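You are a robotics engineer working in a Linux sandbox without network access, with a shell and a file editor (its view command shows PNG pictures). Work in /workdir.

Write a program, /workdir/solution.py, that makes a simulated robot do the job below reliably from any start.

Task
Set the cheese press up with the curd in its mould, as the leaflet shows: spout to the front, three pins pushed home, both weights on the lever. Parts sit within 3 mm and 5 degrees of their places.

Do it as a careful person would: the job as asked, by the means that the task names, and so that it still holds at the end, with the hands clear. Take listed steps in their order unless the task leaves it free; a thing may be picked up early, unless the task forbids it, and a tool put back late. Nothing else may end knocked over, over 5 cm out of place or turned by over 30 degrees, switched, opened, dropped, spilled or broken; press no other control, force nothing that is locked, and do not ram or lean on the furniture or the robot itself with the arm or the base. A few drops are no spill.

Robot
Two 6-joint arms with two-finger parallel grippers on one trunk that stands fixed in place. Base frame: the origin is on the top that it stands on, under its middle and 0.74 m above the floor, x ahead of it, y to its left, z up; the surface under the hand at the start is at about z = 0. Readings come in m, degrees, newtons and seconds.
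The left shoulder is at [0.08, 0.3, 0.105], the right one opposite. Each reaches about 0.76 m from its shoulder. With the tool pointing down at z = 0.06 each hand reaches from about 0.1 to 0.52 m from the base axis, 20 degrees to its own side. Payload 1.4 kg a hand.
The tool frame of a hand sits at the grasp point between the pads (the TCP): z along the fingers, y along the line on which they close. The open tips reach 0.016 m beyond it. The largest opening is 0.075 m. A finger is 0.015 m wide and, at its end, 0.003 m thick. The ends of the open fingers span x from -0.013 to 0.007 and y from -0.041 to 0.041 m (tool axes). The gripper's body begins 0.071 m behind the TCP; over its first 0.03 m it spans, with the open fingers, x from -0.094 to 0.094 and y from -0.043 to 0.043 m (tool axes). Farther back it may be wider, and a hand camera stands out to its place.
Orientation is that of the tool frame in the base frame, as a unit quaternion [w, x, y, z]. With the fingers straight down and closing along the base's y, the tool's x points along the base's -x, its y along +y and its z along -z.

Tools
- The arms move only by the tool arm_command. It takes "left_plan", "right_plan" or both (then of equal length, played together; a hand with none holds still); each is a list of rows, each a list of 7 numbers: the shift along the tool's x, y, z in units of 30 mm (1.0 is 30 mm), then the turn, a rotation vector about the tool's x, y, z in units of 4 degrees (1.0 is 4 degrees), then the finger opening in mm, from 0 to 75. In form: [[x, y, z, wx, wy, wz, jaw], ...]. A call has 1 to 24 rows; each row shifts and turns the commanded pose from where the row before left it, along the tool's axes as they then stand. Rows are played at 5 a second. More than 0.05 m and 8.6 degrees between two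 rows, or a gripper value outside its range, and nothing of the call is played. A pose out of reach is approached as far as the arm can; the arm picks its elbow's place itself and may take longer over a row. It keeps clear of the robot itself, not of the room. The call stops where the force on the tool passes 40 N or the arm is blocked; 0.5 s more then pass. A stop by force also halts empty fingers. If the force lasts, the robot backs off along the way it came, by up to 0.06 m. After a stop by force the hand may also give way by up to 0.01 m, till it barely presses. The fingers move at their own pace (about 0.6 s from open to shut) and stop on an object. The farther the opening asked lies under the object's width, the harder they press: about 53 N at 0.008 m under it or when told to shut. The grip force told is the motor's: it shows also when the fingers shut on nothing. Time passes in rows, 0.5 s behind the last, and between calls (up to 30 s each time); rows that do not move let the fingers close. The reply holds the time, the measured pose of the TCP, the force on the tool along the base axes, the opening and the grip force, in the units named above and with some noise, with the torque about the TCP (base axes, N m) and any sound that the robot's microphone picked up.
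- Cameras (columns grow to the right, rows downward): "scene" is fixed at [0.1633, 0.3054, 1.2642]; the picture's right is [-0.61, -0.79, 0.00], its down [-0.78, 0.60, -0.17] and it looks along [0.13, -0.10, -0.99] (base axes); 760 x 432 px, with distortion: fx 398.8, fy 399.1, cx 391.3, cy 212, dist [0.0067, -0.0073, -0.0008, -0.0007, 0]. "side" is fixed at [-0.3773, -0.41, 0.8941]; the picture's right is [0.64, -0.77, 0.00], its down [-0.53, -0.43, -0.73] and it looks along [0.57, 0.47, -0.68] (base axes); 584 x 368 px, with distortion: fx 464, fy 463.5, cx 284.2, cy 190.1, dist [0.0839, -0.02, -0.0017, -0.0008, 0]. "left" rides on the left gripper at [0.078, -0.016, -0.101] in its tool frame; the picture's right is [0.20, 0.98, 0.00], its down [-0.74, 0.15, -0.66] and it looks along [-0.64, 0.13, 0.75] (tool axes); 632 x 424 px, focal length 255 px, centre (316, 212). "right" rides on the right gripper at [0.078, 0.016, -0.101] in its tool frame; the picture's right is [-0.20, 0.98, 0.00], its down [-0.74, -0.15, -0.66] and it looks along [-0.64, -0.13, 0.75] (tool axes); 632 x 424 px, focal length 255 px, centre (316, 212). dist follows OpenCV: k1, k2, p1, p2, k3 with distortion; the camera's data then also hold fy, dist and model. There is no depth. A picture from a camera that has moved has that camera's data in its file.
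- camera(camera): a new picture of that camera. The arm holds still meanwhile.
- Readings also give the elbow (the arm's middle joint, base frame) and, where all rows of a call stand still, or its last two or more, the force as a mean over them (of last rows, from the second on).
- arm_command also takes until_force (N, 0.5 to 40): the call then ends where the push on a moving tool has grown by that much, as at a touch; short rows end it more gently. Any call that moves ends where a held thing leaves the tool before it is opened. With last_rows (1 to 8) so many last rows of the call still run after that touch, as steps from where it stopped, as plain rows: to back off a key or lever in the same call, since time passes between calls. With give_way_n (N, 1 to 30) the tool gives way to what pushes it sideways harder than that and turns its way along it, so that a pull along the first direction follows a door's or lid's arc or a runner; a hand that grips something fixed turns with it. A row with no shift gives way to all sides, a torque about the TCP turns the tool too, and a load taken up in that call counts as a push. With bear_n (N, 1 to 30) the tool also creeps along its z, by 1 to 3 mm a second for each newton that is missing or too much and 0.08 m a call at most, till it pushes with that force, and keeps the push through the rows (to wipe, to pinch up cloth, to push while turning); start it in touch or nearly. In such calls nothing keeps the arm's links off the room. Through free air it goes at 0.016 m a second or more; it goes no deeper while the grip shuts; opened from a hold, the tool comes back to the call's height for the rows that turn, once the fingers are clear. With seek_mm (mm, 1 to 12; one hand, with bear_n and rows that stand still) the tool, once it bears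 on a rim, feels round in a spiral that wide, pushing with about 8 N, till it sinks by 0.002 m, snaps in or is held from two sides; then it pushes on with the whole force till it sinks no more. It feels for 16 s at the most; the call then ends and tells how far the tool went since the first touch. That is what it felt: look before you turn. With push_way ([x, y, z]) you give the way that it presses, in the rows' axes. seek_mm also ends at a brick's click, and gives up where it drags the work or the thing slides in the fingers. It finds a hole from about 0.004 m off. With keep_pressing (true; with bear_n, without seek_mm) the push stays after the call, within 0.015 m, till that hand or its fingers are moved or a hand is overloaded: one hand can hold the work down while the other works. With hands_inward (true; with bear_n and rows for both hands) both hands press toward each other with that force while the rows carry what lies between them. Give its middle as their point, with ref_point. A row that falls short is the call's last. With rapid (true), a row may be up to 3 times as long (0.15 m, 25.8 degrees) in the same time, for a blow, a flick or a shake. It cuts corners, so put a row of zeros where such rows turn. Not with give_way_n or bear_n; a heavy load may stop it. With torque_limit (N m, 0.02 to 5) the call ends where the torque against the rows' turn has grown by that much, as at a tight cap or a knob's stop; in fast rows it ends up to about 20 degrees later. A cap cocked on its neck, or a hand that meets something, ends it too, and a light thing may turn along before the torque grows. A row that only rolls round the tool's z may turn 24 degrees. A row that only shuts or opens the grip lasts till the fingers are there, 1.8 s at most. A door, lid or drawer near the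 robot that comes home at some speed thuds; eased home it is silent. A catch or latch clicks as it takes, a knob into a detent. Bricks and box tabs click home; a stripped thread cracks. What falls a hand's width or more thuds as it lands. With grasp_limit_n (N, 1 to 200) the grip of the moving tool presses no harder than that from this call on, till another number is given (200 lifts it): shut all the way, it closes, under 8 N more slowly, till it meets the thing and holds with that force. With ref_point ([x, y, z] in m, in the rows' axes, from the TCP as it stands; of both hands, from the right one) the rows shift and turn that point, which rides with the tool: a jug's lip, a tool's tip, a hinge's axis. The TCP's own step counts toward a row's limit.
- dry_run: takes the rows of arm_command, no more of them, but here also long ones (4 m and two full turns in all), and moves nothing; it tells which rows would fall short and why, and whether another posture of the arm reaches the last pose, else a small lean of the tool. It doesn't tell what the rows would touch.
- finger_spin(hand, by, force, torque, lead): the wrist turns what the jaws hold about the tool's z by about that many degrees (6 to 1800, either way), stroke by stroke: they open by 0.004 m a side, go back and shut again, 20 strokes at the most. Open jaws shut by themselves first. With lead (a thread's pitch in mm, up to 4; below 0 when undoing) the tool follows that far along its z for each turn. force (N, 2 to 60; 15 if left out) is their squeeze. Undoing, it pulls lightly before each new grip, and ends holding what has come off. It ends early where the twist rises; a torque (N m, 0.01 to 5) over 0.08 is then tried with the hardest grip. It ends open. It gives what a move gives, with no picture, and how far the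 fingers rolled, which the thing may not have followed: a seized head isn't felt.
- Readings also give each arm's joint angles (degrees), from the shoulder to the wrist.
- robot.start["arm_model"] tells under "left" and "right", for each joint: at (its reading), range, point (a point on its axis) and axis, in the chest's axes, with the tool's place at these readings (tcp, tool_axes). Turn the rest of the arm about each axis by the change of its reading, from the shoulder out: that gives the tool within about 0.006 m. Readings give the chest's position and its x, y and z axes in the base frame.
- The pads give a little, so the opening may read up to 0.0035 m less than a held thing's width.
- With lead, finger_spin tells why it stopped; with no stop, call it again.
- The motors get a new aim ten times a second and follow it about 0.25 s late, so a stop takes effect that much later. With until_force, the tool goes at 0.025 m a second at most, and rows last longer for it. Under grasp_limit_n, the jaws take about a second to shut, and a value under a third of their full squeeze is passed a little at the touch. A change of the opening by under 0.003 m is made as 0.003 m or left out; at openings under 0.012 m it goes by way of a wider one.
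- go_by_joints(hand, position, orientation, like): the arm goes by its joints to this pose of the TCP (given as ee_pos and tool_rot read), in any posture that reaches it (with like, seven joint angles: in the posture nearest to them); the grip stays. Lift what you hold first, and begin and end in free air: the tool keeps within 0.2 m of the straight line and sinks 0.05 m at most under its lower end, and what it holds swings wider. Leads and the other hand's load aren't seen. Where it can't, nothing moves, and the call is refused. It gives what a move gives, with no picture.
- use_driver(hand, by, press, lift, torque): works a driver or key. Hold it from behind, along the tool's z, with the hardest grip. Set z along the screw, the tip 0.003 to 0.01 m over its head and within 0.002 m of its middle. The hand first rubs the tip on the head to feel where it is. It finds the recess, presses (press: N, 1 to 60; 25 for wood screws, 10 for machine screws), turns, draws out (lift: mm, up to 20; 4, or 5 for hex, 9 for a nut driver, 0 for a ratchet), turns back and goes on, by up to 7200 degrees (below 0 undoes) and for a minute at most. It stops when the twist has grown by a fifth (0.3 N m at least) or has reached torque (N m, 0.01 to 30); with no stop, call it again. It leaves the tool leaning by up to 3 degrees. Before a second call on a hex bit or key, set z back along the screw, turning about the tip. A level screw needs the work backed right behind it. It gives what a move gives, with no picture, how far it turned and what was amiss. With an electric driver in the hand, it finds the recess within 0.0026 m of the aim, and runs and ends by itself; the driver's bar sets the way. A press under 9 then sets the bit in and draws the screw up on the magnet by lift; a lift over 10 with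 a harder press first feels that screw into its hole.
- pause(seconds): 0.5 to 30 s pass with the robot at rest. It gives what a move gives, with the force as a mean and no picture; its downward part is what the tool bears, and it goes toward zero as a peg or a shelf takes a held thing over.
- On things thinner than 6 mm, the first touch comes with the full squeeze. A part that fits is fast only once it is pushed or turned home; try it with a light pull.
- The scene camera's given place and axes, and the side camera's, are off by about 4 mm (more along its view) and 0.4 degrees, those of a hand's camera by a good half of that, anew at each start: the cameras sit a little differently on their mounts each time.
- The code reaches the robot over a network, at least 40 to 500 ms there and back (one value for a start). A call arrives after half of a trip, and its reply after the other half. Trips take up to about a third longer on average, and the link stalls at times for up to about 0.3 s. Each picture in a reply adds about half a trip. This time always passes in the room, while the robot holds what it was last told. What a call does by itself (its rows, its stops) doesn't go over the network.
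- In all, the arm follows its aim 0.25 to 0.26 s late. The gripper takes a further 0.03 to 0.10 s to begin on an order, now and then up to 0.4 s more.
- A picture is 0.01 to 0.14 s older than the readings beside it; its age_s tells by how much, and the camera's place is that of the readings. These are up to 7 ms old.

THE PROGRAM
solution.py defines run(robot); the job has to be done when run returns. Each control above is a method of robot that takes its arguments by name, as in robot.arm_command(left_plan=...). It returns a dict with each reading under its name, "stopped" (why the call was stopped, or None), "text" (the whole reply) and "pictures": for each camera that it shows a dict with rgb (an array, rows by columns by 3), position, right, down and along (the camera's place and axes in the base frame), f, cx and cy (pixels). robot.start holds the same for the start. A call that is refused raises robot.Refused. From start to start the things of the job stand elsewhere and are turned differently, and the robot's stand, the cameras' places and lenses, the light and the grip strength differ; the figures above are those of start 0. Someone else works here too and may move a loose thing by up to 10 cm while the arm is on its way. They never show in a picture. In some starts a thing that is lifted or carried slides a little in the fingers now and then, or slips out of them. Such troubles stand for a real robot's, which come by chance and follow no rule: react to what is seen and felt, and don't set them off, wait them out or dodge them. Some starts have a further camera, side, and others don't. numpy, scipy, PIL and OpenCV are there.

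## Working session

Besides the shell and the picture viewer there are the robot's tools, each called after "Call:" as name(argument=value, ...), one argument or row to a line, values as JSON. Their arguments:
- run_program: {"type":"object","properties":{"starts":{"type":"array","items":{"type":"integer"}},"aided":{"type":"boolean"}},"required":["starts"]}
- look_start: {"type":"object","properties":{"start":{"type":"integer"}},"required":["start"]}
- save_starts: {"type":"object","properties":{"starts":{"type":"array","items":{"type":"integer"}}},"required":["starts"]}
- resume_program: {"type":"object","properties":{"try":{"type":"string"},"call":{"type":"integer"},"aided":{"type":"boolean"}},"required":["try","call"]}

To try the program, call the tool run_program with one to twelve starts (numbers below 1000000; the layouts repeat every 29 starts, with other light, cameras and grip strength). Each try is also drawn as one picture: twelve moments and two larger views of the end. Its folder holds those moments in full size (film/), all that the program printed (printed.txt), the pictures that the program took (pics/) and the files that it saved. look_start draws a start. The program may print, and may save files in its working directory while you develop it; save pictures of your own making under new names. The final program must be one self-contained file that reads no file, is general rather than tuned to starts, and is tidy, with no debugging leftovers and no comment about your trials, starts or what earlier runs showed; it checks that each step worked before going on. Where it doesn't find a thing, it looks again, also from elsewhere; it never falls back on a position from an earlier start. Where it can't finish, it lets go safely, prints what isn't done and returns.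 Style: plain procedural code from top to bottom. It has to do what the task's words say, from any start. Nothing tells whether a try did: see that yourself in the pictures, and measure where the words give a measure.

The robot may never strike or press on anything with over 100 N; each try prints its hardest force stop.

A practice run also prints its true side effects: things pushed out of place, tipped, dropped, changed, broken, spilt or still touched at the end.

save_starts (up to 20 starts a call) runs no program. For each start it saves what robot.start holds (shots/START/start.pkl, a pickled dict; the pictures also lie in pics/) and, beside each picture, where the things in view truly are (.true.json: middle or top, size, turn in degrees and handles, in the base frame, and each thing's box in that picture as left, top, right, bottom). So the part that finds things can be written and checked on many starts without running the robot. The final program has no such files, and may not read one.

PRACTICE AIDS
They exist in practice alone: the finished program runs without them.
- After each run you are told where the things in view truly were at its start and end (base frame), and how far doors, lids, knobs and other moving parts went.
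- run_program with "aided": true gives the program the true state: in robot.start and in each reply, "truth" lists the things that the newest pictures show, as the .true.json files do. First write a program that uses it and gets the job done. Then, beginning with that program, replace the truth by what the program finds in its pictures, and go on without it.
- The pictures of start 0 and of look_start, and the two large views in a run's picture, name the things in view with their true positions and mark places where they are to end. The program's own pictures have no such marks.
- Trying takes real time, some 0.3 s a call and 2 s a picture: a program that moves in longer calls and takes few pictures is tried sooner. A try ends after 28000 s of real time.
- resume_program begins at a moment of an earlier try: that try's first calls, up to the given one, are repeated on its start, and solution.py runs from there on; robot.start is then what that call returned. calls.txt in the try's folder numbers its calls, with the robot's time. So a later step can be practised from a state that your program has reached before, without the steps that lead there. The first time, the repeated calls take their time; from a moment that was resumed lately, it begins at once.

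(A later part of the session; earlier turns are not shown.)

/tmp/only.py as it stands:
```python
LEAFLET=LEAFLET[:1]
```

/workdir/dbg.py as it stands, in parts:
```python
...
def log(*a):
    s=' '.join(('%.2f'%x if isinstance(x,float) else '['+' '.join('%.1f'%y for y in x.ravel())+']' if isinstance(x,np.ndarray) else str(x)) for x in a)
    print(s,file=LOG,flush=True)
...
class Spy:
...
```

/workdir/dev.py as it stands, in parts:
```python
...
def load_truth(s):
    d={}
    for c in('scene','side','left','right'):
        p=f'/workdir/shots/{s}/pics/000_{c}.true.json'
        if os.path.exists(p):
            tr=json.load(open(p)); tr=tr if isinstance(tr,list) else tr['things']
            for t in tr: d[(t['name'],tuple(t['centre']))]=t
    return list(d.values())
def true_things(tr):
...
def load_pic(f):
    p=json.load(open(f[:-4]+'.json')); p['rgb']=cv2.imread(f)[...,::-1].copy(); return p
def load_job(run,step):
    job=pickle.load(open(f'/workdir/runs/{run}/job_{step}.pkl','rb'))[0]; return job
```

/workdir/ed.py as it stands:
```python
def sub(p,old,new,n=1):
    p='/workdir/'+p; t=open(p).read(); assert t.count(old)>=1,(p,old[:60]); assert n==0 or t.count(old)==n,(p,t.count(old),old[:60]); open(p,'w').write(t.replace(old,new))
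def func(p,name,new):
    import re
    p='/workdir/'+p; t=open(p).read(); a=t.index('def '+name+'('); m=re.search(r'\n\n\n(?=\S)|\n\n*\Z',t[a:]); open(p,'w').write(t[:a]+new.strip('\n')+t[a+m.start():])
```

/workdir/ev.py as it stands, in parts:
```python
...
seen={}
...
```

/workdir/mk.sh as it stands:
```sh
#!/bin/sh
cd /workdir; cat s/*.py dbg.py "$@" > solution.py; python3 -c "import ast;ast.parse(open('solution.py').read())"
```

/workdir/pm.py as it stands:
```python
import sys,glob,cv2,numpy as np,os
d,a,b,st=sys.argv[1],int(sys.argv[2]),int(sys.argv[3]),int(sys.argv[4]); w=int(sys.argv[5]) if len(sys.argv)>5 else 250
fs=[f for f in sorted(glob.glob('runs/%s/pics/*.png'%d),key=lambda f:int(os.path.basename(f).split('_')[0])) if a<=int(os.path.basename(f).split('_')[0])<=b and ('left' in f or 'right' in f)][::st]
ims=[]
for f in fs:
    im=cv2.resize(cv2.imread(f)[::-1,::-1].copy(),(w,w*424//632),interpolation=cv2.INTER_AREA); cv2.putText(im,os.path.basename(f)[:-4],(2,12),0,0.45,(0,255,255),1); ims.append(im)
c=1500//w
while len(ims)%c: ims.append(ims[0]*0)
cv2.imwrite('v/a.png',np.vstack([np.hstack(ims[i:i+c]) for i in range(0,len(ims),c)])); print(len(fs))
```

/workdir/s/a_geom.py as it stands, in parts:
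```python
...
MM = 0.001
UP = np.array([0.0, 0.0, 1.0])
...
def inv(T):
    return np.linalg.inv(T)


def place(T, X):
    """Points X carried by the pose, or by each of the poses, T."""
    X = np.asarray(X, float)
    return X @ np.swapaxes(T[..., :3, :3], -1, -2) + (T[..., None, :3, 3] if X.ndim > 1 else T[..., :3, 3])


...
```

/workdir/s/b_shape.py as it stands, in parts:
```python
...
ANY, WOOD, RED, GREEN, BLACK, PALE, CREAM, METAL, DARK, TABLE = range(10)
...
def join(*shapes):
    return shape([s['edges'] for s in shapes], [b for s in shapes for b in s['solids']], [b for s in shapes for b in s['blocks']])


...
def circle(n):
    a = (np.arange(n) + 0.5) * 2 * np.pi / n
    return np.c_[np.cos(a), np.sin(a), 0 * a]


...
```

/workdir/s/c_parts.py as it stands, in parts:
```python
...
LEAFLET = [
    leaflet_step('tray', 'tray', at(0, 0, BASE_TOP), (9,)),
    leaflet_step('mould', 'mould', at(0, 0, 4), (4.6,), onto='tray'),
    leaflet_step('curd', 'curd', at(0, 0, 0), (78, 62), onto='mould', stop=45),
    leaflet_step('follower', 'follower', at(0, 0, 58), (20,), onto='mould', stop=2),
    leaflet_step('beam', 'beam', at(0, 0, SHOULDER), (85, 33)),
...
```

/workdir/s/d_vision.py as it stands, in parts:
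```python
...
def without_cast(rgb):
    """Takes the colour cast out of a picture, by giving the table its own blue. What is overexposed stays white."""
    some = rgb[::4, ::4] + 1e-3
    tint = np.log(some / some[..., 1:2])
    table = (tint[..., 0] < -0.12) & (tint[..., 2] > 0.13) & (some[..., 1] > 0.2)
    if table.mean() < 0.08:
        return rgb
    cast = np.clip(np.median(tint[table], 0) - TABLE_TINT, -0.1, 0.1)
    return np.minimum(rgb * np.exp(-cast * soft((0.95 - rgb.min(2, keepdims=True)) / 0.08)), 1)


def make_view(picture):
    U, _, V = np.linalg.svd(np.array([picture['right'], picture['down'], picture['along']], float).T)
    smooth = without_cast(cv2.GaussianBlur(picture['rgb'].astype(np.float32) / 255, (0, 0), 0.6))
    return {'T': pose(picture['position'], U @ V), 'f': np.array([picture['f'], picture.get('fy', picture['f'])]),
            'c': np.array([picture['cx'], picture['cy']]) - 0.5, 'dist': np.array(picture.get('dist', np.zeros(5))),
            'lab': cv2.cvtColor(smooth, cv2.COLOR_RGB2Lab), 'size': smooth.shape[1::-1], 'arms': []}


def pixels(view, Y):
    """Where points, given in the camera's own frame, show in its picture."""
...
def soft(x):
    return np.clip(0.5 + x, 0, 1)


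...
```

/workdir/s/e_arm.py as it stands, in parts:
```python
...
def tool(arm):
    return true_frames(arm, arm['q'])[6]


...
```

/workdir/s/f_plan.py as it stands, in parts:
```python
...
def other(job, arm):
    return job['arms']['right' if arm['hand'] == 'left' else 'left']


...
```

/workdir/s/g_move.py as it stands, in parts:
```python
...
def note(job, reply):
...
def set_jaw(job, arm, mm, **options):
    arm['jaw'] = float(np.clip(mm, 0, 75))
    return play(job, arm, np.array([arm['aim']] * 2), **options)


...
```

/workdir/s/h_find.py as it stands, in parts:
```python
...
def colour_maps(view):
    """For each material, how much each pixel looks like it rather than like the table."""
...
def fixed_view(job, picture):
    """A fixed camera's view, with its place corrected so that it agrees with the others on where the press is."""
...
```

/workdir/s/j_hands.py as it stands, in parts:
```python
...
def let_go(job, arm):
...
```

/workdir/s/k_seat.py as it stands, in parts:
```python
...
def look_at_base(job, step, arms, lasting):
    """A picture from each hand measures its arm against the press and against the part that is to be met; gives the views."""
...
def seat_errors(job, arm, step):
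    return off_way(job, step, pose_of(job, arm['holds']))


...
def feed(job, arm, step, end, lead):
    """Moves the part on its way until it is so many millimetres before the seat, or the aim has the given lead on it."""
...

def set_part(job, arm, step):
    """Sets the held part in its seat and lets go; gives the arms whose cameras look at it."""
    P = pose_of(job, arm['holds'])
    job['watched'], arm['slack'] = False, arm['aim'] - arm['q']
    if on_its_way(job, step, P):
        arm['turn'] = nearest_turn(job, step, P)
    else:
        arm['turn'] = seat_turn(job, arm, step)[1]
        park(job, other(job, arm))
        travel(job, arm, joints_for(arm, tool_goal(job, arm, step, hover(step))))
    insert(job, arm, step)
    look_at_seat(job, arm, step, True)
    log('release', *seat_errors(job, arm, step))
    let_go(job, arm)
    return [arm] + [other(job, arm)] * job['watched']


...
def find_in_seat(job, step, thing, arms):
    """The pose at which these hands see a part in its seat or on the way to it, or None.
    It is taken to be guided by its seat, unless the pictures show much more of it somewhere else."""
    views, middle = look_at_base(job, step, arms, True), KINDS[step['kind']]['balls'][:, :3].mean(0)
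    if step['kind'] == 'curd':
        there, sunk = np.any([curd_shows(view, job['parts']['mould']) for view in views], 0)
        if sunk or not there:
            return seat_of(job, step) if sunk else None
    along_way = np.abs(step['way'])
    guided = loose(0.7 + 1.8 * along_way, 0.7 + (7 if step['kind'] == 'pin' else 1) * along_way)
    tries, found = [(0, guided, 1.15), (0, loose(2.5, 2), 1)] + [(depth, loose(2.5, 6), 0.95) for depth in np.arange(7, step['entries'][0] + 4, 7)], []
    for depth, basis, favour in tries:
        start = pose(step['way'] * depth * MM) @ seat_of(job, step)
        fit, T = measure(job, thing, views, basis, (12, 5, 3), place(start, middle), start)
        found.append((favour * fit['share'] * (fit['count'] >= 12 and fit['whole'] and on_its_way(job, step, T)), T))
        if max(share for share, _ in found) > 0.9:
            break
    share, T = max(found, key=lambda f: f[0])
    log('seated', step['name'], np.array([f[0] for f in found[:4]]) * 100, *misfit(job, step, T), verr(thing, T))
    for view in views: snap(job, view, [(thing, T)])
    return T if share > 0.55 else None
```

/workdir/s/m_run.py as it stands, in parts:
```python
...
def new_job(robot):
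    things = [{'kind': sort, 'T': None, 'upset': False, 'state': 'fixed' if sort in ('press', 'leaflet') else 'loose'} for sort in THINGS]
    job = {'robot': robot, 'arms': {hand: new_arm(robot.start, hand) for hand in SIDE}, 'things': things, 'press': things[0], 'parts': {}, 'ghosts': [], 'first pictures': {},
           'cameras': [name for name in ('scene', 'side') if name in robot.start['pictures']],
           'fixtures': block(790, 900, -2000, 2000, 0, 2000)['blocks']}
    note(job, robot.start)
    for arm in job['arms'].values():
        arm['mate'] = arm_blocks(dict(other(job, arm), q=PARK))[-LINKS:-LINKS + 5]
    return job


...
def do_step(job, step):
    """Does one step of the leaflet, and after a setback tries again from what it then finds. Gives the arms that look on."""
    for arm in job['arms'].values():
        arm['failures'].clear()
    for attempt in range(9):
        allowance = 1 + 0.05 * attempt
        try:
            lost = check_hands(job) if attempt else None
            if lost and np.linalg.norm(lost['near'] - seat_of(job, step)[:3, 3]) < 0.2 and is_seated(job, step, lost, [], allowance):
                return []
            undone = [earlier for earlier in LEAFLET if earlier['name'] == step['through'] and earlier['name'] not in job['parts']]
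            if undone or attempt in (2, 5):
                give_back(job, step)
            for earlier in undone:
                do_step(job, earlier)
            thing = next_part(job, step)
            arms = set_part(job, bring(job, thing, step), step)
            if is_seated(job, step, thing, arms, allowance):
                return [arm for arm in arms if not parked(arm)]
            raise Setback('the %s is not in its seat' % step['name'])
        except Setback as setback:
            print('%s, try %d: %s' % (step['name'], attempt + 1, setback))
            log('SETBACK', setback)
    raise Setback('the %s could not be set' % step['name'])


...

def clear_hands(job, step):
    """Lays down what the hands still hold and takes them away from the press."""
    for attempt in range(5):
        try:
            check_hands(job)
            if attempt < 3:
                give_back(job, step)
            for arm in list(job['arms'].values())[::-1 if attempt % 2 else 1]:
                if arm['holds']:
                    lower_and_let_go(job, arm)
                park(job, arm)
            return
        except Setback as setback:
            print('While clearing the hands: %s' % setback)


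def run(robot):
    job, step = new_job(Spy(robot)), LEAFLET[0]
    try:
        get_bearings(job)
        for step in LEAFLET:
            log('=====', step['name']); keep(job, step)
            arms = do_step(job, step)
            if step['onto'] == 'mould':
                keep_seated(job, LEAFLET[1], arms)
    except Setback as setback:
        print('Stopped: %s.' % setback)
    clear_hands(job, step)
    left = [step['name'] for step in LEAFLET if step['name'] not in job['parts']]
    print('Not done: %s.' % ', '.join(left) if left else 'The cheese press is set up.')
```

View /workdir/v/a.png

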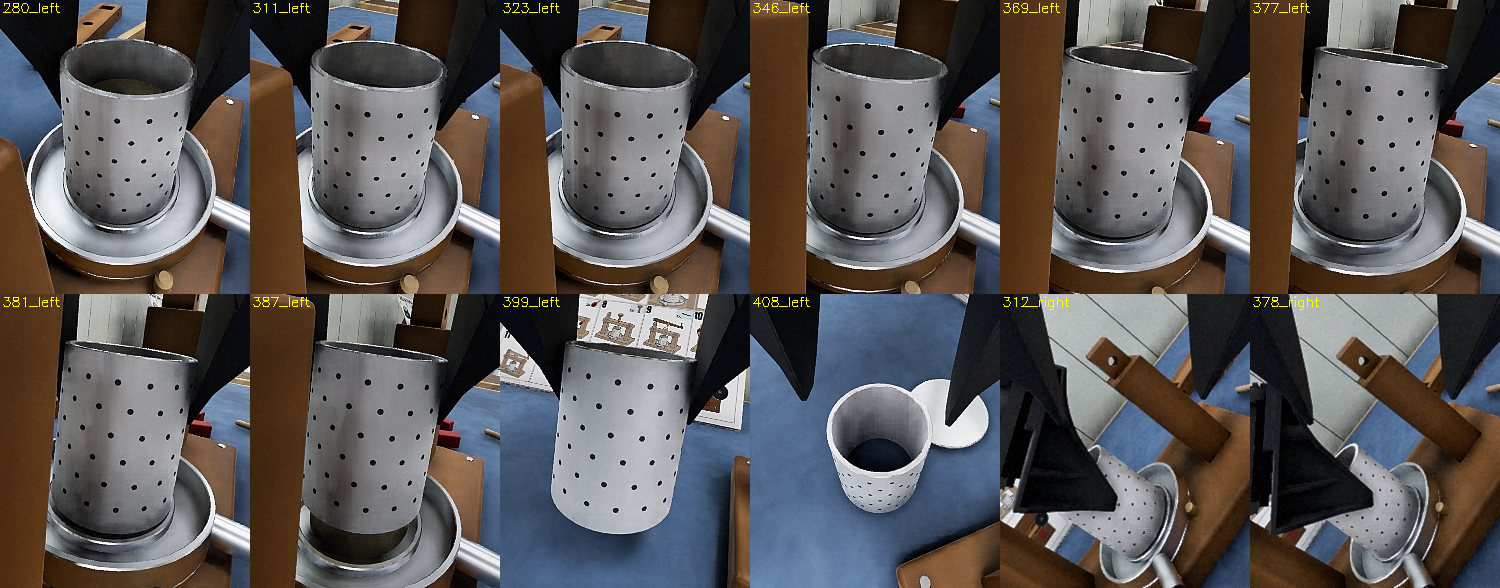

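```bash
cd /workdir; cat > /tmp/e.py <<'E'
from ed import *
sub('s/k_seat.py','''def set_part(job, arm, step):''','''def drop_curd(job, arm, step):
    """The mould jumps when the curd lands in it. The fingertips are kept just over its rim meanwhile, so that it stays in its ring."""
    tips = place(inv(job['parts']['mould']['T']) @ tool(arm), MM * np.array([(6, 0, 15), (-6, 0, 15)]))
    over_rim = tips[:, 2].min() / MM - 78
    if 3 < over_rim < 12:
        feed(job, arm, step, seat_errors(job, arm, step)[0] - over_rim + 2, 2)
    log('over rim', over_rim, place(inv(job['parts']['mould']['T']) @ tool(arm), MM * np.array([(6, 0, 15), (-6, 0, 15)]))[:, 2].min() / MM - 78)
    set_jaw(job, arm, 61)
    note(job, job['robot'].pause(seconds=1))
    log('jaw', arm['gap']); look_at_base(job, step, [arm] + [other(job, arm)] * job['watched'], False)


def set_part(job, arm, step):''')
sub('s/k_seat.py','''    let_go(job, arm)
    return [arm] + [other''','''    if step['kind'] == 'curd':
        drop_curd(job, arm, step)
    let_go(job, arm)
    return [arm] + [other''')
sub('s/m_run.py','''            undone = [earlier''','''            for arm in job['arms'].values():
                if arm['holds'] and step['kind'] == 'mould' and 'curd' in job['parts']:
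                    let_go(job, arm)
            undone = [earlier''')
sub('s/m_run.py','''    job, step = new_job(Spy(robot)), LEAFLET[0]
''','''    job = new_job(Spy(robot))
''')
sub('s/m_run.py','''    clear_hands(job, step)
    left = [step['name'] for step in LEAFLET if step['name'] not in job['parts']]
    print('Not done: %s.' % ', '.join(left) if left''','''    left = [step for step in LEAFLET if step['name'] not in job['parts']]
    clear_hands(job, (left or LEAFLET)[0])
    print('Not done: %s.' % ', '.join(step['name'] for step in left) if left''')
E
PYTHONPATH=. python3 /tmp/e.py; grep -n "def along" -B12 -A8 s/i_grips.py | cut -c1-200; cat /tmp/ev_old_0.txt /tmp/ev_new_0.txt | sed 's/![0-9]*//g' | sort -s -k1,1 | tail -n +1 | head -30
```

```text
24-    for width in np.unique(K['widths']):
25-        same = K['widths'] == width
26-        d = distances(*hand_balls(arm, K['grips'][same], opening(width)), K['shape']['blocks'])
27-        fits[same] = (d[:, FINGERS:].min(1) > 4 * MM) & ((d[:, :FINGERS].min(1) > 2 * MM) | (width < 5))
28-    return np.flatnonzero(fits)
29-
30-
31-def seat_of(job, step):
32-    """Where the step's part belongs, by the latest look at what it sits on."""
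33-    return (job['parts'][step['onto']] if step['onto'] else job['press'])['T'] @ step['seat']
34-
35-
36:def along(job, step, mm):
37-    """The part's pose so far before its seat."""
38-    base = (job['parts'][step['onto']] if step['onto'] else job['press'])['T']
39-    return base @ pose((np.multiply.outer(mm, step['way']) + 0.4 * UP * (step['kind'] == 'pin')) * MM) @ step['seat']
40-
41-
42-def meeting_point(step, P):
43-    """Where a part at P meets its seat."""
44-    return place(P, MM * np.array(MEETS.get(step['kind'], (0, 0, 0))))
1015  pre:70 lea:52 tra:73 bea:86 lev:81 fol:91 wei:99 wei:96 pin:92 pin:89 pin:86 mou:85 cur:69 plu:98 pluS:75 curS:0-
1015  pre:69 lea:51 tra:75 bea:86 lev:79 fol:88 wei:100 wei:99 pin:94 pin:94 pin:92 mou:83 cur:63 plu:97 pluS:82 curS:80
1016  pre:69 lea:56 tra:77 bea:87 lev:74 fol:81 wei:98 wei:97 pin:91 pin:88 pin:79 mou:81 cur:51 plu:82 pluS:63 curS:77
1016  pre:81 lea:67 tra:76 bea:88 lev:78 fol:81 wei:99 wei:97 pin:79 pin:78 pin:77 mou:85 cur:19- plu:79 pluS:80 curS:62
1017  pre:61 lea:4- tra:61 bea:48- lev:61 fol:78 wei:90 wei:90 pin:83 pin:82 pin:77 mou:62 cur:27- plu:57- pluS:51 curS:6-
1017  pre:77 lea:66 tra:75 bea:67 lev:79 fol:97 wei:100 wei:100 pin:84 pin:85 pin:79 mou:82 cur:71 plu:61- pluS:58 curS:75
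1018  pre:83 lea:68 tra:80 bea:94 lev:78 fol:95 wei:100 wei:100 pin:84 pin:84 pin:79 mou:90 cur:66 plu:87 pluS:92 curS:69
1018  pre:85 lea:67 tra:80 bea:96 lev:79 fol:97 wei:100 wei:100 pin:84 pin:82 pin:79 mou:87 cur:82 plu:91 pluS:94 curS:77
1019  pre:62 lea:15- tra:63 bea:83 lev:57 fol:43- wei:77 wei:71 pin:71 pin:68 pin:66 mou:72 cur:39- plu:48- pluS:50 curS:9-
1019  pre:87 lea:39 tra:70 bea:95 lev:74 fol:88 wei:100 wei:99 pin:89 pin:87 pin:86 mou:86 cur:59 plu:70 pluS:80 curS:98
1020  pre:77 lea:42 tra:77 bea:93 lev:81 fol:87 wei:99 wei:98 pin:81 pin:81 pin:75 mou:71 cur:86 plu:91 pluS:76 curS:82
1020  pre:75 lea:38 tra:80 bea:94 lev:75 fol:87 wei:99 wei:99 pin:93 pin:86 pin:86 mou:68 cur:84 plu:89 pluS:73 curS:65
1021  pre:84 lea:50 tra:64 bea:91 lev:84 fol:99 wei:99 wei:98 pin:93 pin:89 pin:84 mou:88 cur:81 plu:98 pluS:90 curS:87
1021  pre:80 lea:49 tra:65 bea:88 lev:84 fol:100 wei:100 wei:99 pin:91 pin:88 pin:87 mou:86 cur:72 plu:98 pluS:81 curS:83
1022  pre:86 lea:58 tra:61 bea:86 lev:82 fol:87 wei:99 wei:99 pin:88 pin:87 pin:88 mou:85 cur:69 plu:91 pluS:81 curS:21-
1022  pre:87 lea:57 tra:61 bea:87 lev:83 fol:87 wei:100 wei:99 pin:86 pin:88 pin:86 mou:86 cur:76 plu:95 pluS:85 curS:86
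1023  pre:77 lea:64 tra:77 bea:89 lev:83 fol:82 wei:100 wei:99 pin:79 pin:74 pin:74 mou:85 cur:60 plu:80 pluS:78 curS:0-
1023  pre:80 lea:65 tra:76 bea:90 lev:84 fol:83 wei:99 wei:99 pin:75 pin:73 pin:67 mou:85 cur:68 plu:80 pluS:84 curS:0-
1024  pre:75 lea:52 tra:77 bea:96 lev:79 fol:73 wei:100 wei:99 pin:87 pin:83 pin:81 mou:77 cur:63 plu:70 pluS:73 curS:86
1024  pre:80 lea:54 tra:80 bea:99 lev:82 fol:81 wei:100 wei:100 pin:80 pin:72 pin:65 mou:80 cur:71 plu:76 pluS:94 curS:29-
```

```bash
cd /workdir; export OMP_NUM_THREADS=1; cat > /tmp/c1.py <<'E'
exec(open('/workdir/dev.py').read())
job=load_job('046_start1017','curd'); job['press']['T']=None
ims=[]
for s in (1016,1019,1023,1013):
    f=sorted(glob.glob('runs/045_start%d/pics/*_scene.png'%s))[1]
    p=load_pic(f); v=fixed_view(job,p); v['arms']=[]
    c=[t for t in true_things(load_truth(s%29)) if t['kind']=='curd'][0]['T'][:3,3]
    uv=pixels(v,place(inv(v['T']),c+0.04*UP)).astype(int)
    m=colour_maps(v); r=30
    sl=np.s_[uv[1]-r:uv[1]+r,uv[0]-r:uv[0]+r]
    lab=v['lab']; yel=lab[...,2]/(lab[...,0]+16)
    row=[p['rgb'][sl][...,::-1],(cv2.cvtColor(lab,cv2.COLOR_Lab2BGR)*255).astype(np.uint8)[sl]]+[np.dstack([np.clip(x[sl]*255,0,255).astype(np.uint8)]*3) for x in (m[CREAM],m[PALE],m[TABLE],(yel+0.1)*2.5)]
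    ims.append(np.hstack([cv2.resize(np.ascontiguousarray(a),None,fx=3,fy=3,interpolation=cv2.INTER_NEAREST) for a in row]))
    l=lab[uv[1],uv[0]]; print(s,p['rgb'][uv[1],uv[0]],l.round(0),(l[1:]/(l[0]+16)).round(2))
cv2.imwrite('v/a.png',np.vstack(ims))
E
python3 /tmp/c1.py
```

```text
1016 [248 246 228] [96. -1. -1.] [-0.01 -0.01]
1019 [255 244 220] [95. -5.  1.] [-0.05  0.01]
1023 [251 243 225] [96. -1.  7.] [-0.01  0.06]
1013 [252 247 227] [97. -2.  6.] [-0.02  0.06]
```

View /workdir/v/a.png

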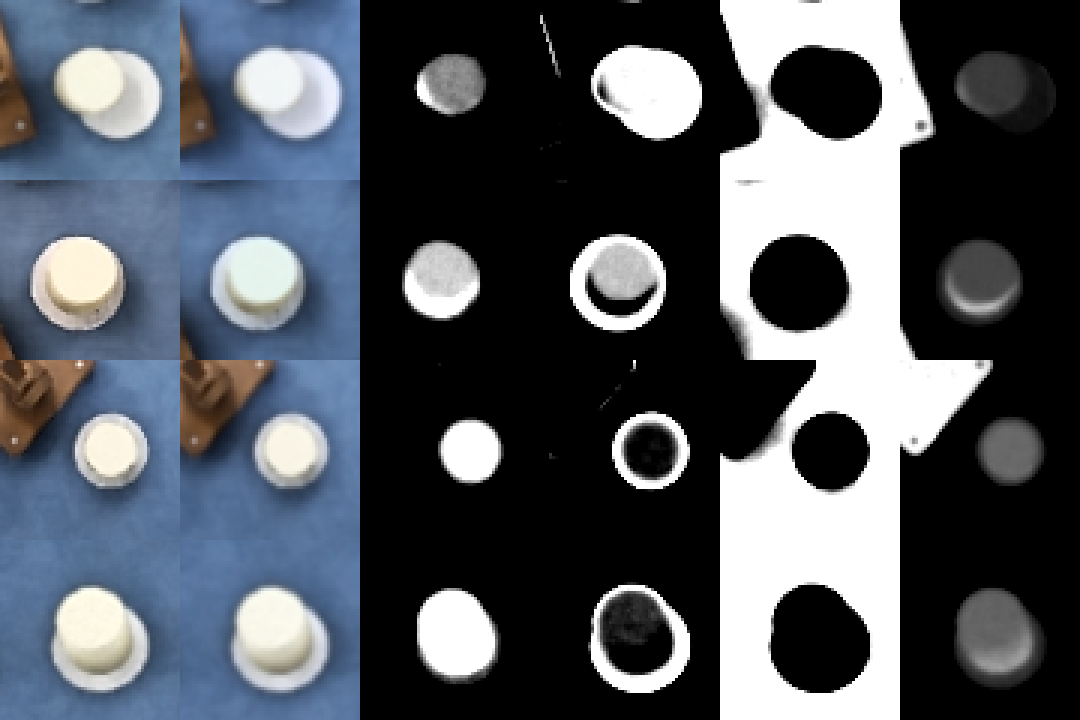

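```bash
cd /workdir; export OMP_NUM_THREADS=1; pkill -f "ev.py new"; cat > /tmp/c4.py <<'E'
exec(open('/workdir/dev.py').read())
rows=[]; seen={}
for d in sorted(glob.glob('runs/0[234]*')):
    if 'start' not in d: continue
    s=int(d.split('start')[-1].split('_')[0])
    for c in ('scene','side'):
        fs=sorted(glob.glob(d+'/pics/*_%s.png'%c))
        if len(fs)>1 and int(os.path.basename(fs[1])[:3])<12: seen[s,c]=fs[1]
for (s,c),f in seen.items():
    p=load_pic(f); v=make_view(p); rgb=cv2.GaussianBlur(p['rgb'].astype(np.float32)/255,(0,0),0.6)
    some=rgb[::4,::4]+1e-3; tint=np.log(some/some[...,1:2]); table=(tint[...,0]<-0.12)&(tint[...,2]>0.13)&(some[...,1]>0.2)
    cast=np.median(tint[table],0)-TABLE_TINT
    cc=[t for t in true_things(load_truth(s%29)) if t['kind']=='curd']
    if not cc: continue
    cc=cc[0]['T'][:3,3]
    def col(X):
        u,w=pixels(v,place(inv(v['T']),X)).astype(int).T
        if u.min()<0 or w.min()<0 or u.max()>=v['size'][0] or w.max()>=v['size'][1]: return np.full(3,np.nan)
        x=rgb[w,u]; x=x[x.min(1)>0.5]
        return np.median(x,0) if len(x)>3 else np.full(3,np.nan)
    top=col(cc+0.058*UP+0.008*circle(12)); 
    u,w=pixels(v,place(inv(v['T']),cc+0.035*circle(60))).astype(int).T
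    try: x=rgb[w,u]; x=x[x.min(1)>0.55]; x=x[np.argsort(-x[:,2]/x[:,1])][:len(x)//2+1]; st=np.median(x,0)
    except: st=np.full(3,np.nan)
    rows.append((s,*cast[[0,2]],top[1],*np.log(top[[0,2]]/top[1]),st[1],*np.log(st[[0,2]]/st[1])))
R=np.array(rows); R=R[np.isfinite(R).all(1)]; np.save('/tmp/R.npy',R); print(len(R))
for name,k in (('curd',3),('stand',6)):
  for lo,hi in ((0.5,0.8),(0.8,0.88),(0.88,0.94),(0.94,1)):
    A=R[(R[:,k]>lo)&(R[:,k]<=hi)]
    if len(A)<6: continue
    out=[]
    for j in (0,1):
        c=np.polyfit(A[:,1+j],A[:,k+1+j],1); out+=[*c,A[:,k+1+j].std(),(A[:,k+1+j]-np.polyval(c,A[:,1+j])).std()]
    print(name,lo,hi,len(A),np.array(out))
E
python3 /tmp/c4.py 2>/dev/null
```

```text
87
curd 0.8 0.88 7 [ 0.72  0.01  0.03  0.01  0.52 -0.07  0.03  0.02]
curd 0.88 0.94 30 [ 0.56  0.01  0.02  0.01  0.41 -0.07  0.02  0.02]
curd 0.94 1 49 [ 0.47 -0.    0.03  0.02  0.38 -0.05  0.03  0.03]
stand 0.5 0.8 55 [ 0.7  -0.01  0.03  0.02  0.57  0.02  0.04  0.03]
stand 0.8 0.88 20 [ 0.79 -0.01  0.03  0.01  0.77  0.02  0.04  0.03]
stand 0.88 0.94 9 [ 0.52 -0.01  0.03  0.02  0.24  0.    0.03  0.03]
```

```bash
cd /workdir; export OMP_NUM_THREADS=1; cat > /tmp/e.py <<'E'
from ed import *
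sub('s/d_vision.py','''What is overexposed stays white."""''','''Highlights take less of a cast."""''')
sub('s/d_vision.py','''soft((0.95 - rgb.min(2, keepdims=True)) / 0.08)), 1)''','''np.clip(2.3 - 2 * rgb[..., 1:2], 0.3, 1)), 1)''')
E
PYTHONPATH=. python3 /tmp/e.py; (python3 ev.py new 0 1 > /tmp/o1.txt 2>&1 &) ; echo 'LEAFLET=LEAFLET[:3]' > /tmp/only.py; ./mk.sh /tmp/only.py
```

```text
(no output)
```

Call:
run_program(
  starts=[22,143,1007,1008,1015,1022,136,12],
  aided=true,
)

```text
start 22: the program ran to its end; ended at 534 s after 224 calls; force stops 0; side effects: none; picture: runs/047_start22/film.png
truly, at the start (base frame, m): steel whey tray middle [0.274, 0.625, 0.009], turned -18.0 degrees; white cheese mould middle [0.222, 0.454, 0.039], turned -63.0 degrees; fresh curd middle [0.427, 0.412, 0.035], turned -102.0 degrees; green follower middle [0.499, 0.218, 0.017], turned 49.0 degrees; oak cross beam middle [0.146, 0.123, 0.012], turned -99.0 degrees; red press pin middle [0.306, 0.029, 0.008], turned -84.0 degrees; red press pin middle [0.312, -0.032, 0.008], turned -104.0 degrees; red press pin middle [0.415, -0.014, 0.008], turned -121.0 degrees; beech plunger middle [0.319, 0.409, 0.037], turned 152.0 degrees; ash lever middle [0.542, -0.01, 0.028], turned -65.0 degrees; iron press weight middle [0.249, -0.157, 0.009], turned -112.0 degrees; iron press weight middle [0.365, -0.19, 0.009], turned -97.0 degrees; curd stand middle [0.427, 0.412, 0.003], turned -102.0 degrees; plunger stand middle [0.233, 0.235, 0.013], turned -90.0 degrees; cheese press leaflet middle [0.635, 0.556, 0.133], turned -91.0 degrees
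truly, at the end (base frame, m): steel whey tray middle [0.346, 0.22, 0.031], turned -90.0 degrees; white cheese mould middle [0.359, 0.219, 0.065], turned -117.0 degrees; fresh curd middle [0.358, 0.218, 0.055], turned -122.0 degrees; green follower middle [0.499, 0.218, 0.017], turned 49.0 degrees; oak cross beam middle [0.146, 0.123, 0.012], turned -99.0 degrees; red press pin middle [0.306, 0.029, 0.008], turned -84.0 degrees; red press pin middle [0.312, -0.032, 0.008], turned -104.0 degrees; red press pin middle [0.415, -0.014, 0.008], turned -121.0 degrees; beech plunger middle [0.319, 0.409, 0.037], turned 152.0 degrees; ash lever middle [0.542, -0.01, 0.028], turned -65.0 degrees; iron press weight middle [0.249, -0.157, 0.009], turned -112.0 degrees; iron press weight middle [0.365, -0.19, 0.009], turned -97.0 degrees; separator disc middle [0.163, -0.776, 0.013], turned -90.0 degrees; separator disc middle [0.163, -0.869, 0.013], turned -90.0 degrees; separator disc middle [0.255, -0.776, 0.013], turned -90.0 degrees
The cheese press is set up.

start 143: the program ran to its end; ended at 628 s after 285 calls; force stops 0; side effects: none; picture: runs/047_start143/film.png
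truly, at the start (base frame, m): steel whey tray middle [0.333, 0.568, 0.009], turned -73.0 degrees; white cheese mould middle [0.249, 0.412, 0.039], turned -95.0 degrees; fresh curd middle [0.429, 0.425, 0.035], turned -87.0 degrees; green follower middle [0.221, 0.31, 0.017], turned 18.0 degrees; oak cross beam middle [0.167, -0.001, 0.012], turned 127.0 degrees; red press pin middle [0.439, -0.058, 0.008], turned -42.0 degrees; red press pin middle [0.337, -0.089, 0.008], turned -104.0 degrees; red press pin middle [0.266, -0.15, 0.008], turned -92.0 degrees; beech plunger middle [0.162, 0.476, 0.037], turned 142.0 degrees; ash lever middle [0.575, -0.079, 0.028], turned -107.0 degrees; iron press weight middle [0.193, -0.238, 0.009], turned -75.0 degrees; iron press weight middle [0.29, -0.214, 0.009], turned -108.0 degrees; curd stand middle [0.429, 0.425, 0.003], turned -87.0 degrees; plunger stand middle [0.233, 0.185, 0.013], turned -90.0 degrees; cheese press leaflet middle [0.664, 0.446, 0.133], turned -87.0 degrees
truly, at the end (base frame, m): steel whey tray middle [0.345, 0.17, 0.031], turned -90.0 degrees; white cheese mould middle [0.359, 0.17, 0.065], turned -143.0 degrees; fresh curd middle [0.36, 0.171, 0.055], turned -143.0 degrees; green follower middle [0.221, 0.31, 0.017], turned 18.0 degrees; oak cross beam middle [0.167, -0.001, 0.012], turned 127.0 degrees; red press pin middle [0.439, -0.058, 0.008], turned -42.0 degrees; red press pin middle [0.337, -0.089, 0.008], turned -104.0 degrees; red press pin middle [0.266, -0.15, 0.008], turned -92.0 degrees; beech plunger middle [0.162, 0.476, 0.037], turned 142.0 degrees; ash lever middle [0.575, -0.079, 0.028], turned -107.0 degrees; iron press weight middle [0.193, -0.238, 0.009], turned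 -75.0 degrees; iron press weight middle [0.29, -0.214, 0.009], turned -108.0 degrees; separator disc middle [0.163, -0.826, 0.013], turned -90.0 degrees; separator disc middle [0.163, -0.919, 0.013], turned -90.0 degrees
The mould has come out of its seat.
The cheese press is set up.

start 1007: the program ran to its end; ended at 704 s after 364 calls; force stops 0; side effects: none; picture: runs/047_start1007/film.png
truly, at the start (base frame, m): steel whey tray middle [0.325, 0.318, 0.009], turned 115.0 degrees; white cheese mould middle [0.279, 0.159, 0.039], turned -72.0 degrees; fresh curd middle [0.403, 0.153, 0.035], turned -84.0 degrees; green follower middle [0.101, 0.1, 0.017], turned 165.0 degrees; oak cross beam middle [0.165, -0.275, 0.012], turned -97.0 degrees; red press pin middle [0.384, -0.247, 0.008], turned -92.0 degrees; red press pin middle [0.293, -0.328, 0.008], turned -98.0 degrees; red press pin middle [0.406, -0.357, 0.008], turned -73.0 degrees; beech plunger middle [0.45, -0.024, 0.037], turned -104.0 degrees; ash lever middle [0.562, -0.382, 0.028], turned -65.0 degrees; iron press weight middle [0.232, -0.48, 0.009], turned -66.0 degrees; iron press weight middle [0.34, -0.481, 0.009], turned 134.0 degrees; curd stand middle [0.403, 0.153, 0.003], turned -84.0 degrees; cheese press leaflet middle [0.61, 0.326, 0.133], turned -93.0 degrees; plunger stand middle [0.233, -0.065, 0.013], turned -90.0 degrees
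truly, at the end (base frame, m): steel whey tray middle [0.344, -0.08, 0.031], turned -90.0 degrees; white cheese mould middle [0.357, -0.08, 0.065], turned -33.0 degrees; fresh curd middle [0.357, -0.082, 0.055], turned -99.0 degrees; green follower middle [0.101, 0.1, 0.017], turned 165.0 degrees; oak cross beam middle [0.165, -0.275, 0.012], turned -97.0 degrees; red press pin middle [0.384, -0.247, 0.008], turned -92.0 degrees; red press pin middle [0.293, -0.328, 0.008], turned -98.0 degrees; red press pin middle [0.406, -0.357, 0.008], turned -73.0 degrees; beech plunger middle [0.45, -0.024, 0.037], turned -104.0 degrees; ash lever middle [0.562, -0.382, 0.028], turned -65.0 degrees; iron press weight middle [0.232, -0.48, 0.009], turned -66.0 degrees; iron press weight middle [0.34, -0.481, 0.009], turned 134.0 degrees
mould, try 1: the mould does not go in
The cheese press is set up.

start 1008: the program ran to its end; ended at 481 s after 219 calls; force stops 0; side effects: none; picture: runs/047_start1008/film.png
truly, at the start (base frame, m): steel whey tray middle [0.274, 0.625, 0.009], turned -18.0 degrees; white cheese mould middle [0.222, 0.454, 0.039], turned -63.0 degrees; fresh curd middle [0.427, 0.412, 0.035], turned -102.0 degrees; green follower middle [0.499, 0.218, 0.017], turned 49.0 degrees; oak cross beam middle [0.146, 0.123, 0.012], turned -99.0 degrees; red press pin middle [0.306, 0.029, 0.008], turned -84.0 degrees; red press pin middle [0.312, -0.032, 0.008], turned -104.0 degrees; red press pin middle [0.415, -0.014, 0.008], turned -121.0 degrees; beech plunger middle [0.319, 0.409, 0.037], turned 152.0 degrees; ash lever middle [0.542, -0.01, 0.028], turned -65.0 degrees; iron press weight middle [0.249, -0.157, 0.009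], turned -112.0 degrees; iron press weight middle [0.365, -0.19, 0.009], turned -97.0 degrees; curd stand middle [0.427, 0.412, 0.003], turned -102.0 degrees; plunger stand middle [0.233, 0.235, 0.013], turned -90.0 degrees; cheese press leaflet middle [0.635, 0.556, 0.133], turned -91.0 degrees
truly, at the end (base frame, m): steel whey tray middle [0.345, 0.221, 0.031], turned -90.0 degrees; white cheese mould middle [0.358, 0.222, 0.065], turned -116.0 degrees; fresh curd middle [0.359, 0.222, 0.055], turned -124.0 degrees; green follower middle [0.499, 0.218, 0.017], turned 49.0 degrees; oak cross beam middle [0.146, 0.123, 0.012], turned -99.0 degrees; red press pin middle [0.306, 0.029, 0.008], turned -84.0 degrees; red press pin middle [0.312, -0.032, 0.008], turned -104.0 degrees; red press pin middle [0.415, -0.014, 0.008], turned -121.0 degrees; beech plunger middle [0.319, 0.409, 0.037], turned 152.0 degrees; ash lever middle [0.542, -0.01, 0.028], turned -65.0 degrees; iron press weight middle [0.249, -0.157, 0.009], turned -112.0 degrees; iron press weight middle [0.365, -0.19, 0.009], turned -97.0 degrees; separator disc middle [0.163, -0.776, 0.013], turned -90.0 degrees; separator disc middle [0.163, -0.869, 0.013], turned -90.0 degrees; separator disc middle [0.255, -0.776, 0.013], turned -90.0 degrees; separator disc middle [0.255, -0.869, 0.013], turned -90.0 degrees
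tray, try 1: the tray is no longer where it was seen
tray, try 2: the tray is not where it was seen
The cheese press is set up.

start 1015: the program ran to its end; ended at 464 s after 224 calls; force stops 0; side effects: none; picture: runs/047_start1015/film.png
truly, at the start (base frame, m): steel whey tray middle [0.297, 0.536, 0.009], turned -91.0 degrees; white cheese mould middle [0.248, 0.358, 0.039], turned -102.0 degrees; fresh curd middle [0.37, 0.363, 0.035], turned 172.0 degrees; green follower middle [0.092, 0.008, 0.017], turned 178.0 degrees; oak cross beam middle [0.26, -0.101, 0.012], turned -89.0 degrees; red press pin middle [0.363, -0.074, 0.008], turned -97.0 degrees; red press pin middle [0.395, -0.142, 0.008], turned -93.0 degrees; red press pin middle [0.391, -0.188, 0.008], turned -93.0 degrees; beech plunger middle [0.547, 0.068, 0.037], turned 166.0 degrees; ash lever middle [0.534, -0.211, 0.028], turned -59.0 degrees; iron press weight middle [0.173, -0.23, 0.009], turned -59.0 degrees; iron press weight middle [0.345, -0.253, 0.009], turned 172.0 degrees; curd stand middle [0.384, 0.343, 0.003], turned -99.0 degrees; plunger stand middle [0.233, 0.135, 0.013], turned -90.0 degrees; cheese press leaflet middle [0.629, 0.438, 0.133], turned -97.0 degrees
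truly, at the end (base frame, m): steel whey tray middle [0.345, 0.121, 0.031], turned -92.0 degrees; white cheese mould middle [0.359, 0.12, 0.065], turned -162.0 degrees; fresh curd middle [0.357, 0.119, 0.055], turned 106.0 degrees; green follower middle [0.092, 0.008, 0.017], turned 178.0 degrees; oak cross beam middle [0.26, -0.101, 0.012], turned -89.0 degrees; red press pin middle [0.363, -0.074, 0.008], turned -97.0 degrees; red press pin middle [0.395, -0.142, 0.008], turned -93.0 degrees; red press pin middle [0.391, -0.188, 0.008], turned -93.0 degrees; beech plunger middle [0.547, 0.068, 0.037], turned 166.0 degrees; ash lever middle [0.534, -0.211, 0.028], turned -59.0 degrees; iron press weight middle [0.173, -0.23, 0.009], turned -59.0 degrees; iron press weight middle [0.345, -0.253, 0.009], turned 172.0 degrees; separator disc middle [0.163, -0.876, 0.013], turned -90.0 degrees
The cheese press is set up.

start 1022: the program ran to its end; ended at 551 s after 246 calls; force stops 0; side effects: none; picture: runs/047_start1022/film.png
truly, at the start (base frame, m): steel whey tray middle [0.309, 0.581, 0.009], turned -3.0 degrees; white cheese mould middle [0.211, 0.293, 0.039], turned -117.0 degrees; fresh curd middle [0.386, 0.41, 0.035], turned -106.0 degrees; green follower middle [0.5, 0.23, 0.017], turned -130.0 degrees; oak cross beam middle [0.539, -0.072, 0.012], turned 101.0 degrees; red press pin middle [0.356, -0.016, 0.008], turned -67.0 degrees; red press pin middle [0.372, -0.082, 0.008], turned -108.0 degrees; red press pin middle [0.254, -0.077, 0.008], turned -114.0 degrees; beech plunger middle [0.21, 0.011, 0.037], turned -43.0 degrees; ash lever middle [0.461, -0.137, 0.028], turned -89.0 degrees; iron press weight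 middle [0.198, -0.168, 0.009], turned -97.0 degrees; iron press weight middle [0.396, -0.247, 0.009], turned -81.0 degrees; curd stand middle [0.386, 0.41, 0.003], turned -106.0 degrees; plunger stand middle [0.233, 0.185, 0.013], turned -90.0 degrees; cheese press leaflet middle [0.61, 0.523, 0.133], turned -80.0 degrees
truly, at the end (base frame, m): steel whey tray middle [0.346, 0.17, 0.031], turned -89.0 degrees; white cheese mould middle [0.359, 0.17, 0.065], turned -167.0 degrees; fresh curd middle [0.358, 0.17, 0.055], turned -147.0 degrees; green follower middle [0.5, 0.23, 0.017], turned -130.0 degrees; oak cross beam middle [0.539, -0.072, 0.012], turned 101.0 degrees; red press pin middle [0.356, -0.016, 0.008], turned -67.0 degrees; red press pin middle [0.372, -0.082, 0.008], turned -108.0 degrees; red press pin middle [0.254, -0.077, 0.008], turned -114.0 degrees; beech plunger middle [0.21, 0.011, 0.037], turned -43.0 degrees; ash lever middle [0.461, -0.137, 0.028], turned -89.0 degrees; iron press weight middle [0.198, -0.168, 0.009], turned -97.0 degrees; iron press weight middle [0.396, -0.247, 0.009], turned -81.0 degrees; separator disc middle [0.163, -0.826, 0.013], turned -90.0 degrees; separator disc middle [0.255, -0.826, 0.013], turned -90.0 degrees; separator disc middle [0.163, -0.919, 0.013], turned -90.0 degrees
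The cheese press is set up.

start 136: the program ran to its end; ended at 721 s after 287 calls; force stops 0; side effects: none; picture: runs/047_start136/film.png
truly, at the start (base frame, m): steel whey tray middle [0.185, 0.618, 0.009], turned 35.0 degrees; white cheese mould middle [0.215, 0.379, 0.039], turned -68.0 degrees; fresh curd middle [0.414, 0.43, 0.035], turned 27.0 degrees; green follower middle [0.496, 0.211, 0.017], turned 4.0 degrees; oak cross beam middle [0.111, 0.038, 0.012], turned 89.0 degrees; red press pin middle [0.286, 0.046, 0.008], turned -82.0 degrees; red press pin middle [0.268, -0.024, 0.008], turned -115.0 degrees; red press pin middle [0.335, -0.074, 0.008], turned -85.0 degrees; beech plunger middle [0.153, 0.23, 0.037], turned -99.0 degrees; ash lever middle [0.446, -0.094, 0.028], turned -82.0 degrees; iron press weight middle [0.173, -0.187, 0.009], turned -60.0 degrees; iron press weight middle [0.29, -0.174, 0.009], turned -54.0 degrees; curd stand middle [0.397, 0.451, 0.003], turned -82.0 degrees; plunger stand middle [0.233, 0.235, 0.013], turned -90.0 degrees; cheese press leaflet middle [0.577, 0.55, 0.133], turned -87.0 degrees
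truly, at the end (base frame, m): steel whey tray middle [0.345, 0.221, 0.031], turned -90.0 degrees; white cheese mould middle [0.358, 0.222, 0.065], turned -136.0 degrees; fresh curd middle [0.358, 0.223, 0.055], turned 1.0 degrees; green follower middle [0.496, 0.211, 0.017], turned 4.0 degrees; oak cross beam middle [0.111, 0.038, 0.012], turned 89.0 degrees; red press pin middle [0.286, 0.046, 0.008], turned -82.0 degrees; red press pin middle [0.268, -0.024, 0.008], turned -115.0 degrees; red press pin middle [0.335, -0.074, 0.008], turned -85.0 degrees; beech plunger middle [0.153, 0.23, 0.037], turned -99.0 degrees; ash lever middle [0.446, -0.094, 0.028], turned -82.0 degrees; iron press weight middle [0.173, -0.187, 0.009], turned -60.0 degrees; iron press weight middle [0.29, -0.174, 0.009], turned -54.0 degrees; separator disc middle [0.163, -0.776, 0.013], turned -90.0 degrees; separator disc middle [0.255, -0.776, 0.013], turned -90.0 degrees; separator disc middle [0.163, -0.869, 0.013], turned -90.0 degrees; separator disc middle [0.255, -0.869, 0.013], turned -90.0 degrees
The cheese press is set up.

start 12: the program ran to its end; ended at 521 s after 212 calls; force stops 0; side effects: none; picture: runs/047_start12/film.png
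truly, at the start (base frame, m): steel whey tray middle [0.164, 0.592, 0.009], turned -154.0 degrees; white cheese mould middle [0.241, 0.429, 0.039], turned -104.0 degrees; fresh curd middle [0.386, 0.463, 0.035], turned -41.0 degrees; green follower middle [0.476, 0.108, 0.017], turned 99.0 degrees; oak cross beam middle [0.223, 0.018, 0.012], turned -98.0 degrees; red press pin middle [0.45, -0.007, 0.008], turned -114.0 degrees; red press pin middle [0.326, 0.037, 0.008], turned -76.0 degrees; red press pin middle [0.331, -0.083, 0.008], turned -73.0 degrees; beech plunger middle [0.149, 0.187, 0.037], turned -174.0 degrees; ash lever middle [0.588, -0.038, 0.028], turned -80.0 degrees; iron press weight middle [0.258, -0.188, 0.009], turned -71.0 degrees; iron press weight middle [0.376, -0.17, 0.009], turned -23.0 degrees; plunger stand middle [0.233, 0.235, 0.013], turned -90.0 degrees; curd stand middle [0.37, 0.491, 0.003], turned -87.0 degrees; cheese press leaflet middle [0.594, 0.609, 0.133], turned -79.0 degrees
truly, at the end (base frame, m): steel whey tray middle [0.345, 0.219, 0.031], turned -91.0 degrees; white cheese mould middle [0.358, 0.219, 0.065], turned -148.0 degrees; fresh curd middle [0.359, 0.218, 0.055], turned -77.0 degrees; green follower middle [0.476, 0.108, 0.017], turned 99.0 degrees; oak cross beam middle [0.223, 0.018, 0.012], turned -98.0 degrees; red press pin middle [0.45, -0.007, 0.008], turned -114.0 degrees; red press pin middle [0.326, 0.037, 0.008], turned -76.0 degrees; red press pin middle [0.331, -0.083, 0.008], turned -73.0 degrees; beech plunger middle [0.149, 0.187, 0.037], turned -174.0 degrees; ash lever middle [0.588, -0.038, 0.028], turned -80.0 degrees; iron press weight middle [0.258, -0.188, 0.009], turned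 -71.0 degrees; iron press weight middle [0.376, -0.17, 0.009], turned -23.0 degrees; separator disc middle [0.163, -0.776, 0.013], turned -90.0 degrees; separator disc middle [0.255, -0.776, 0.013], turned -90.0 degrees; separator disc middle [0.163, -0.869, 0.013], turned -90.0 degrees; separator disc middle [0.255, -0.869, 0.013], turned -90.0 degrees
The cheese press is set up.
```

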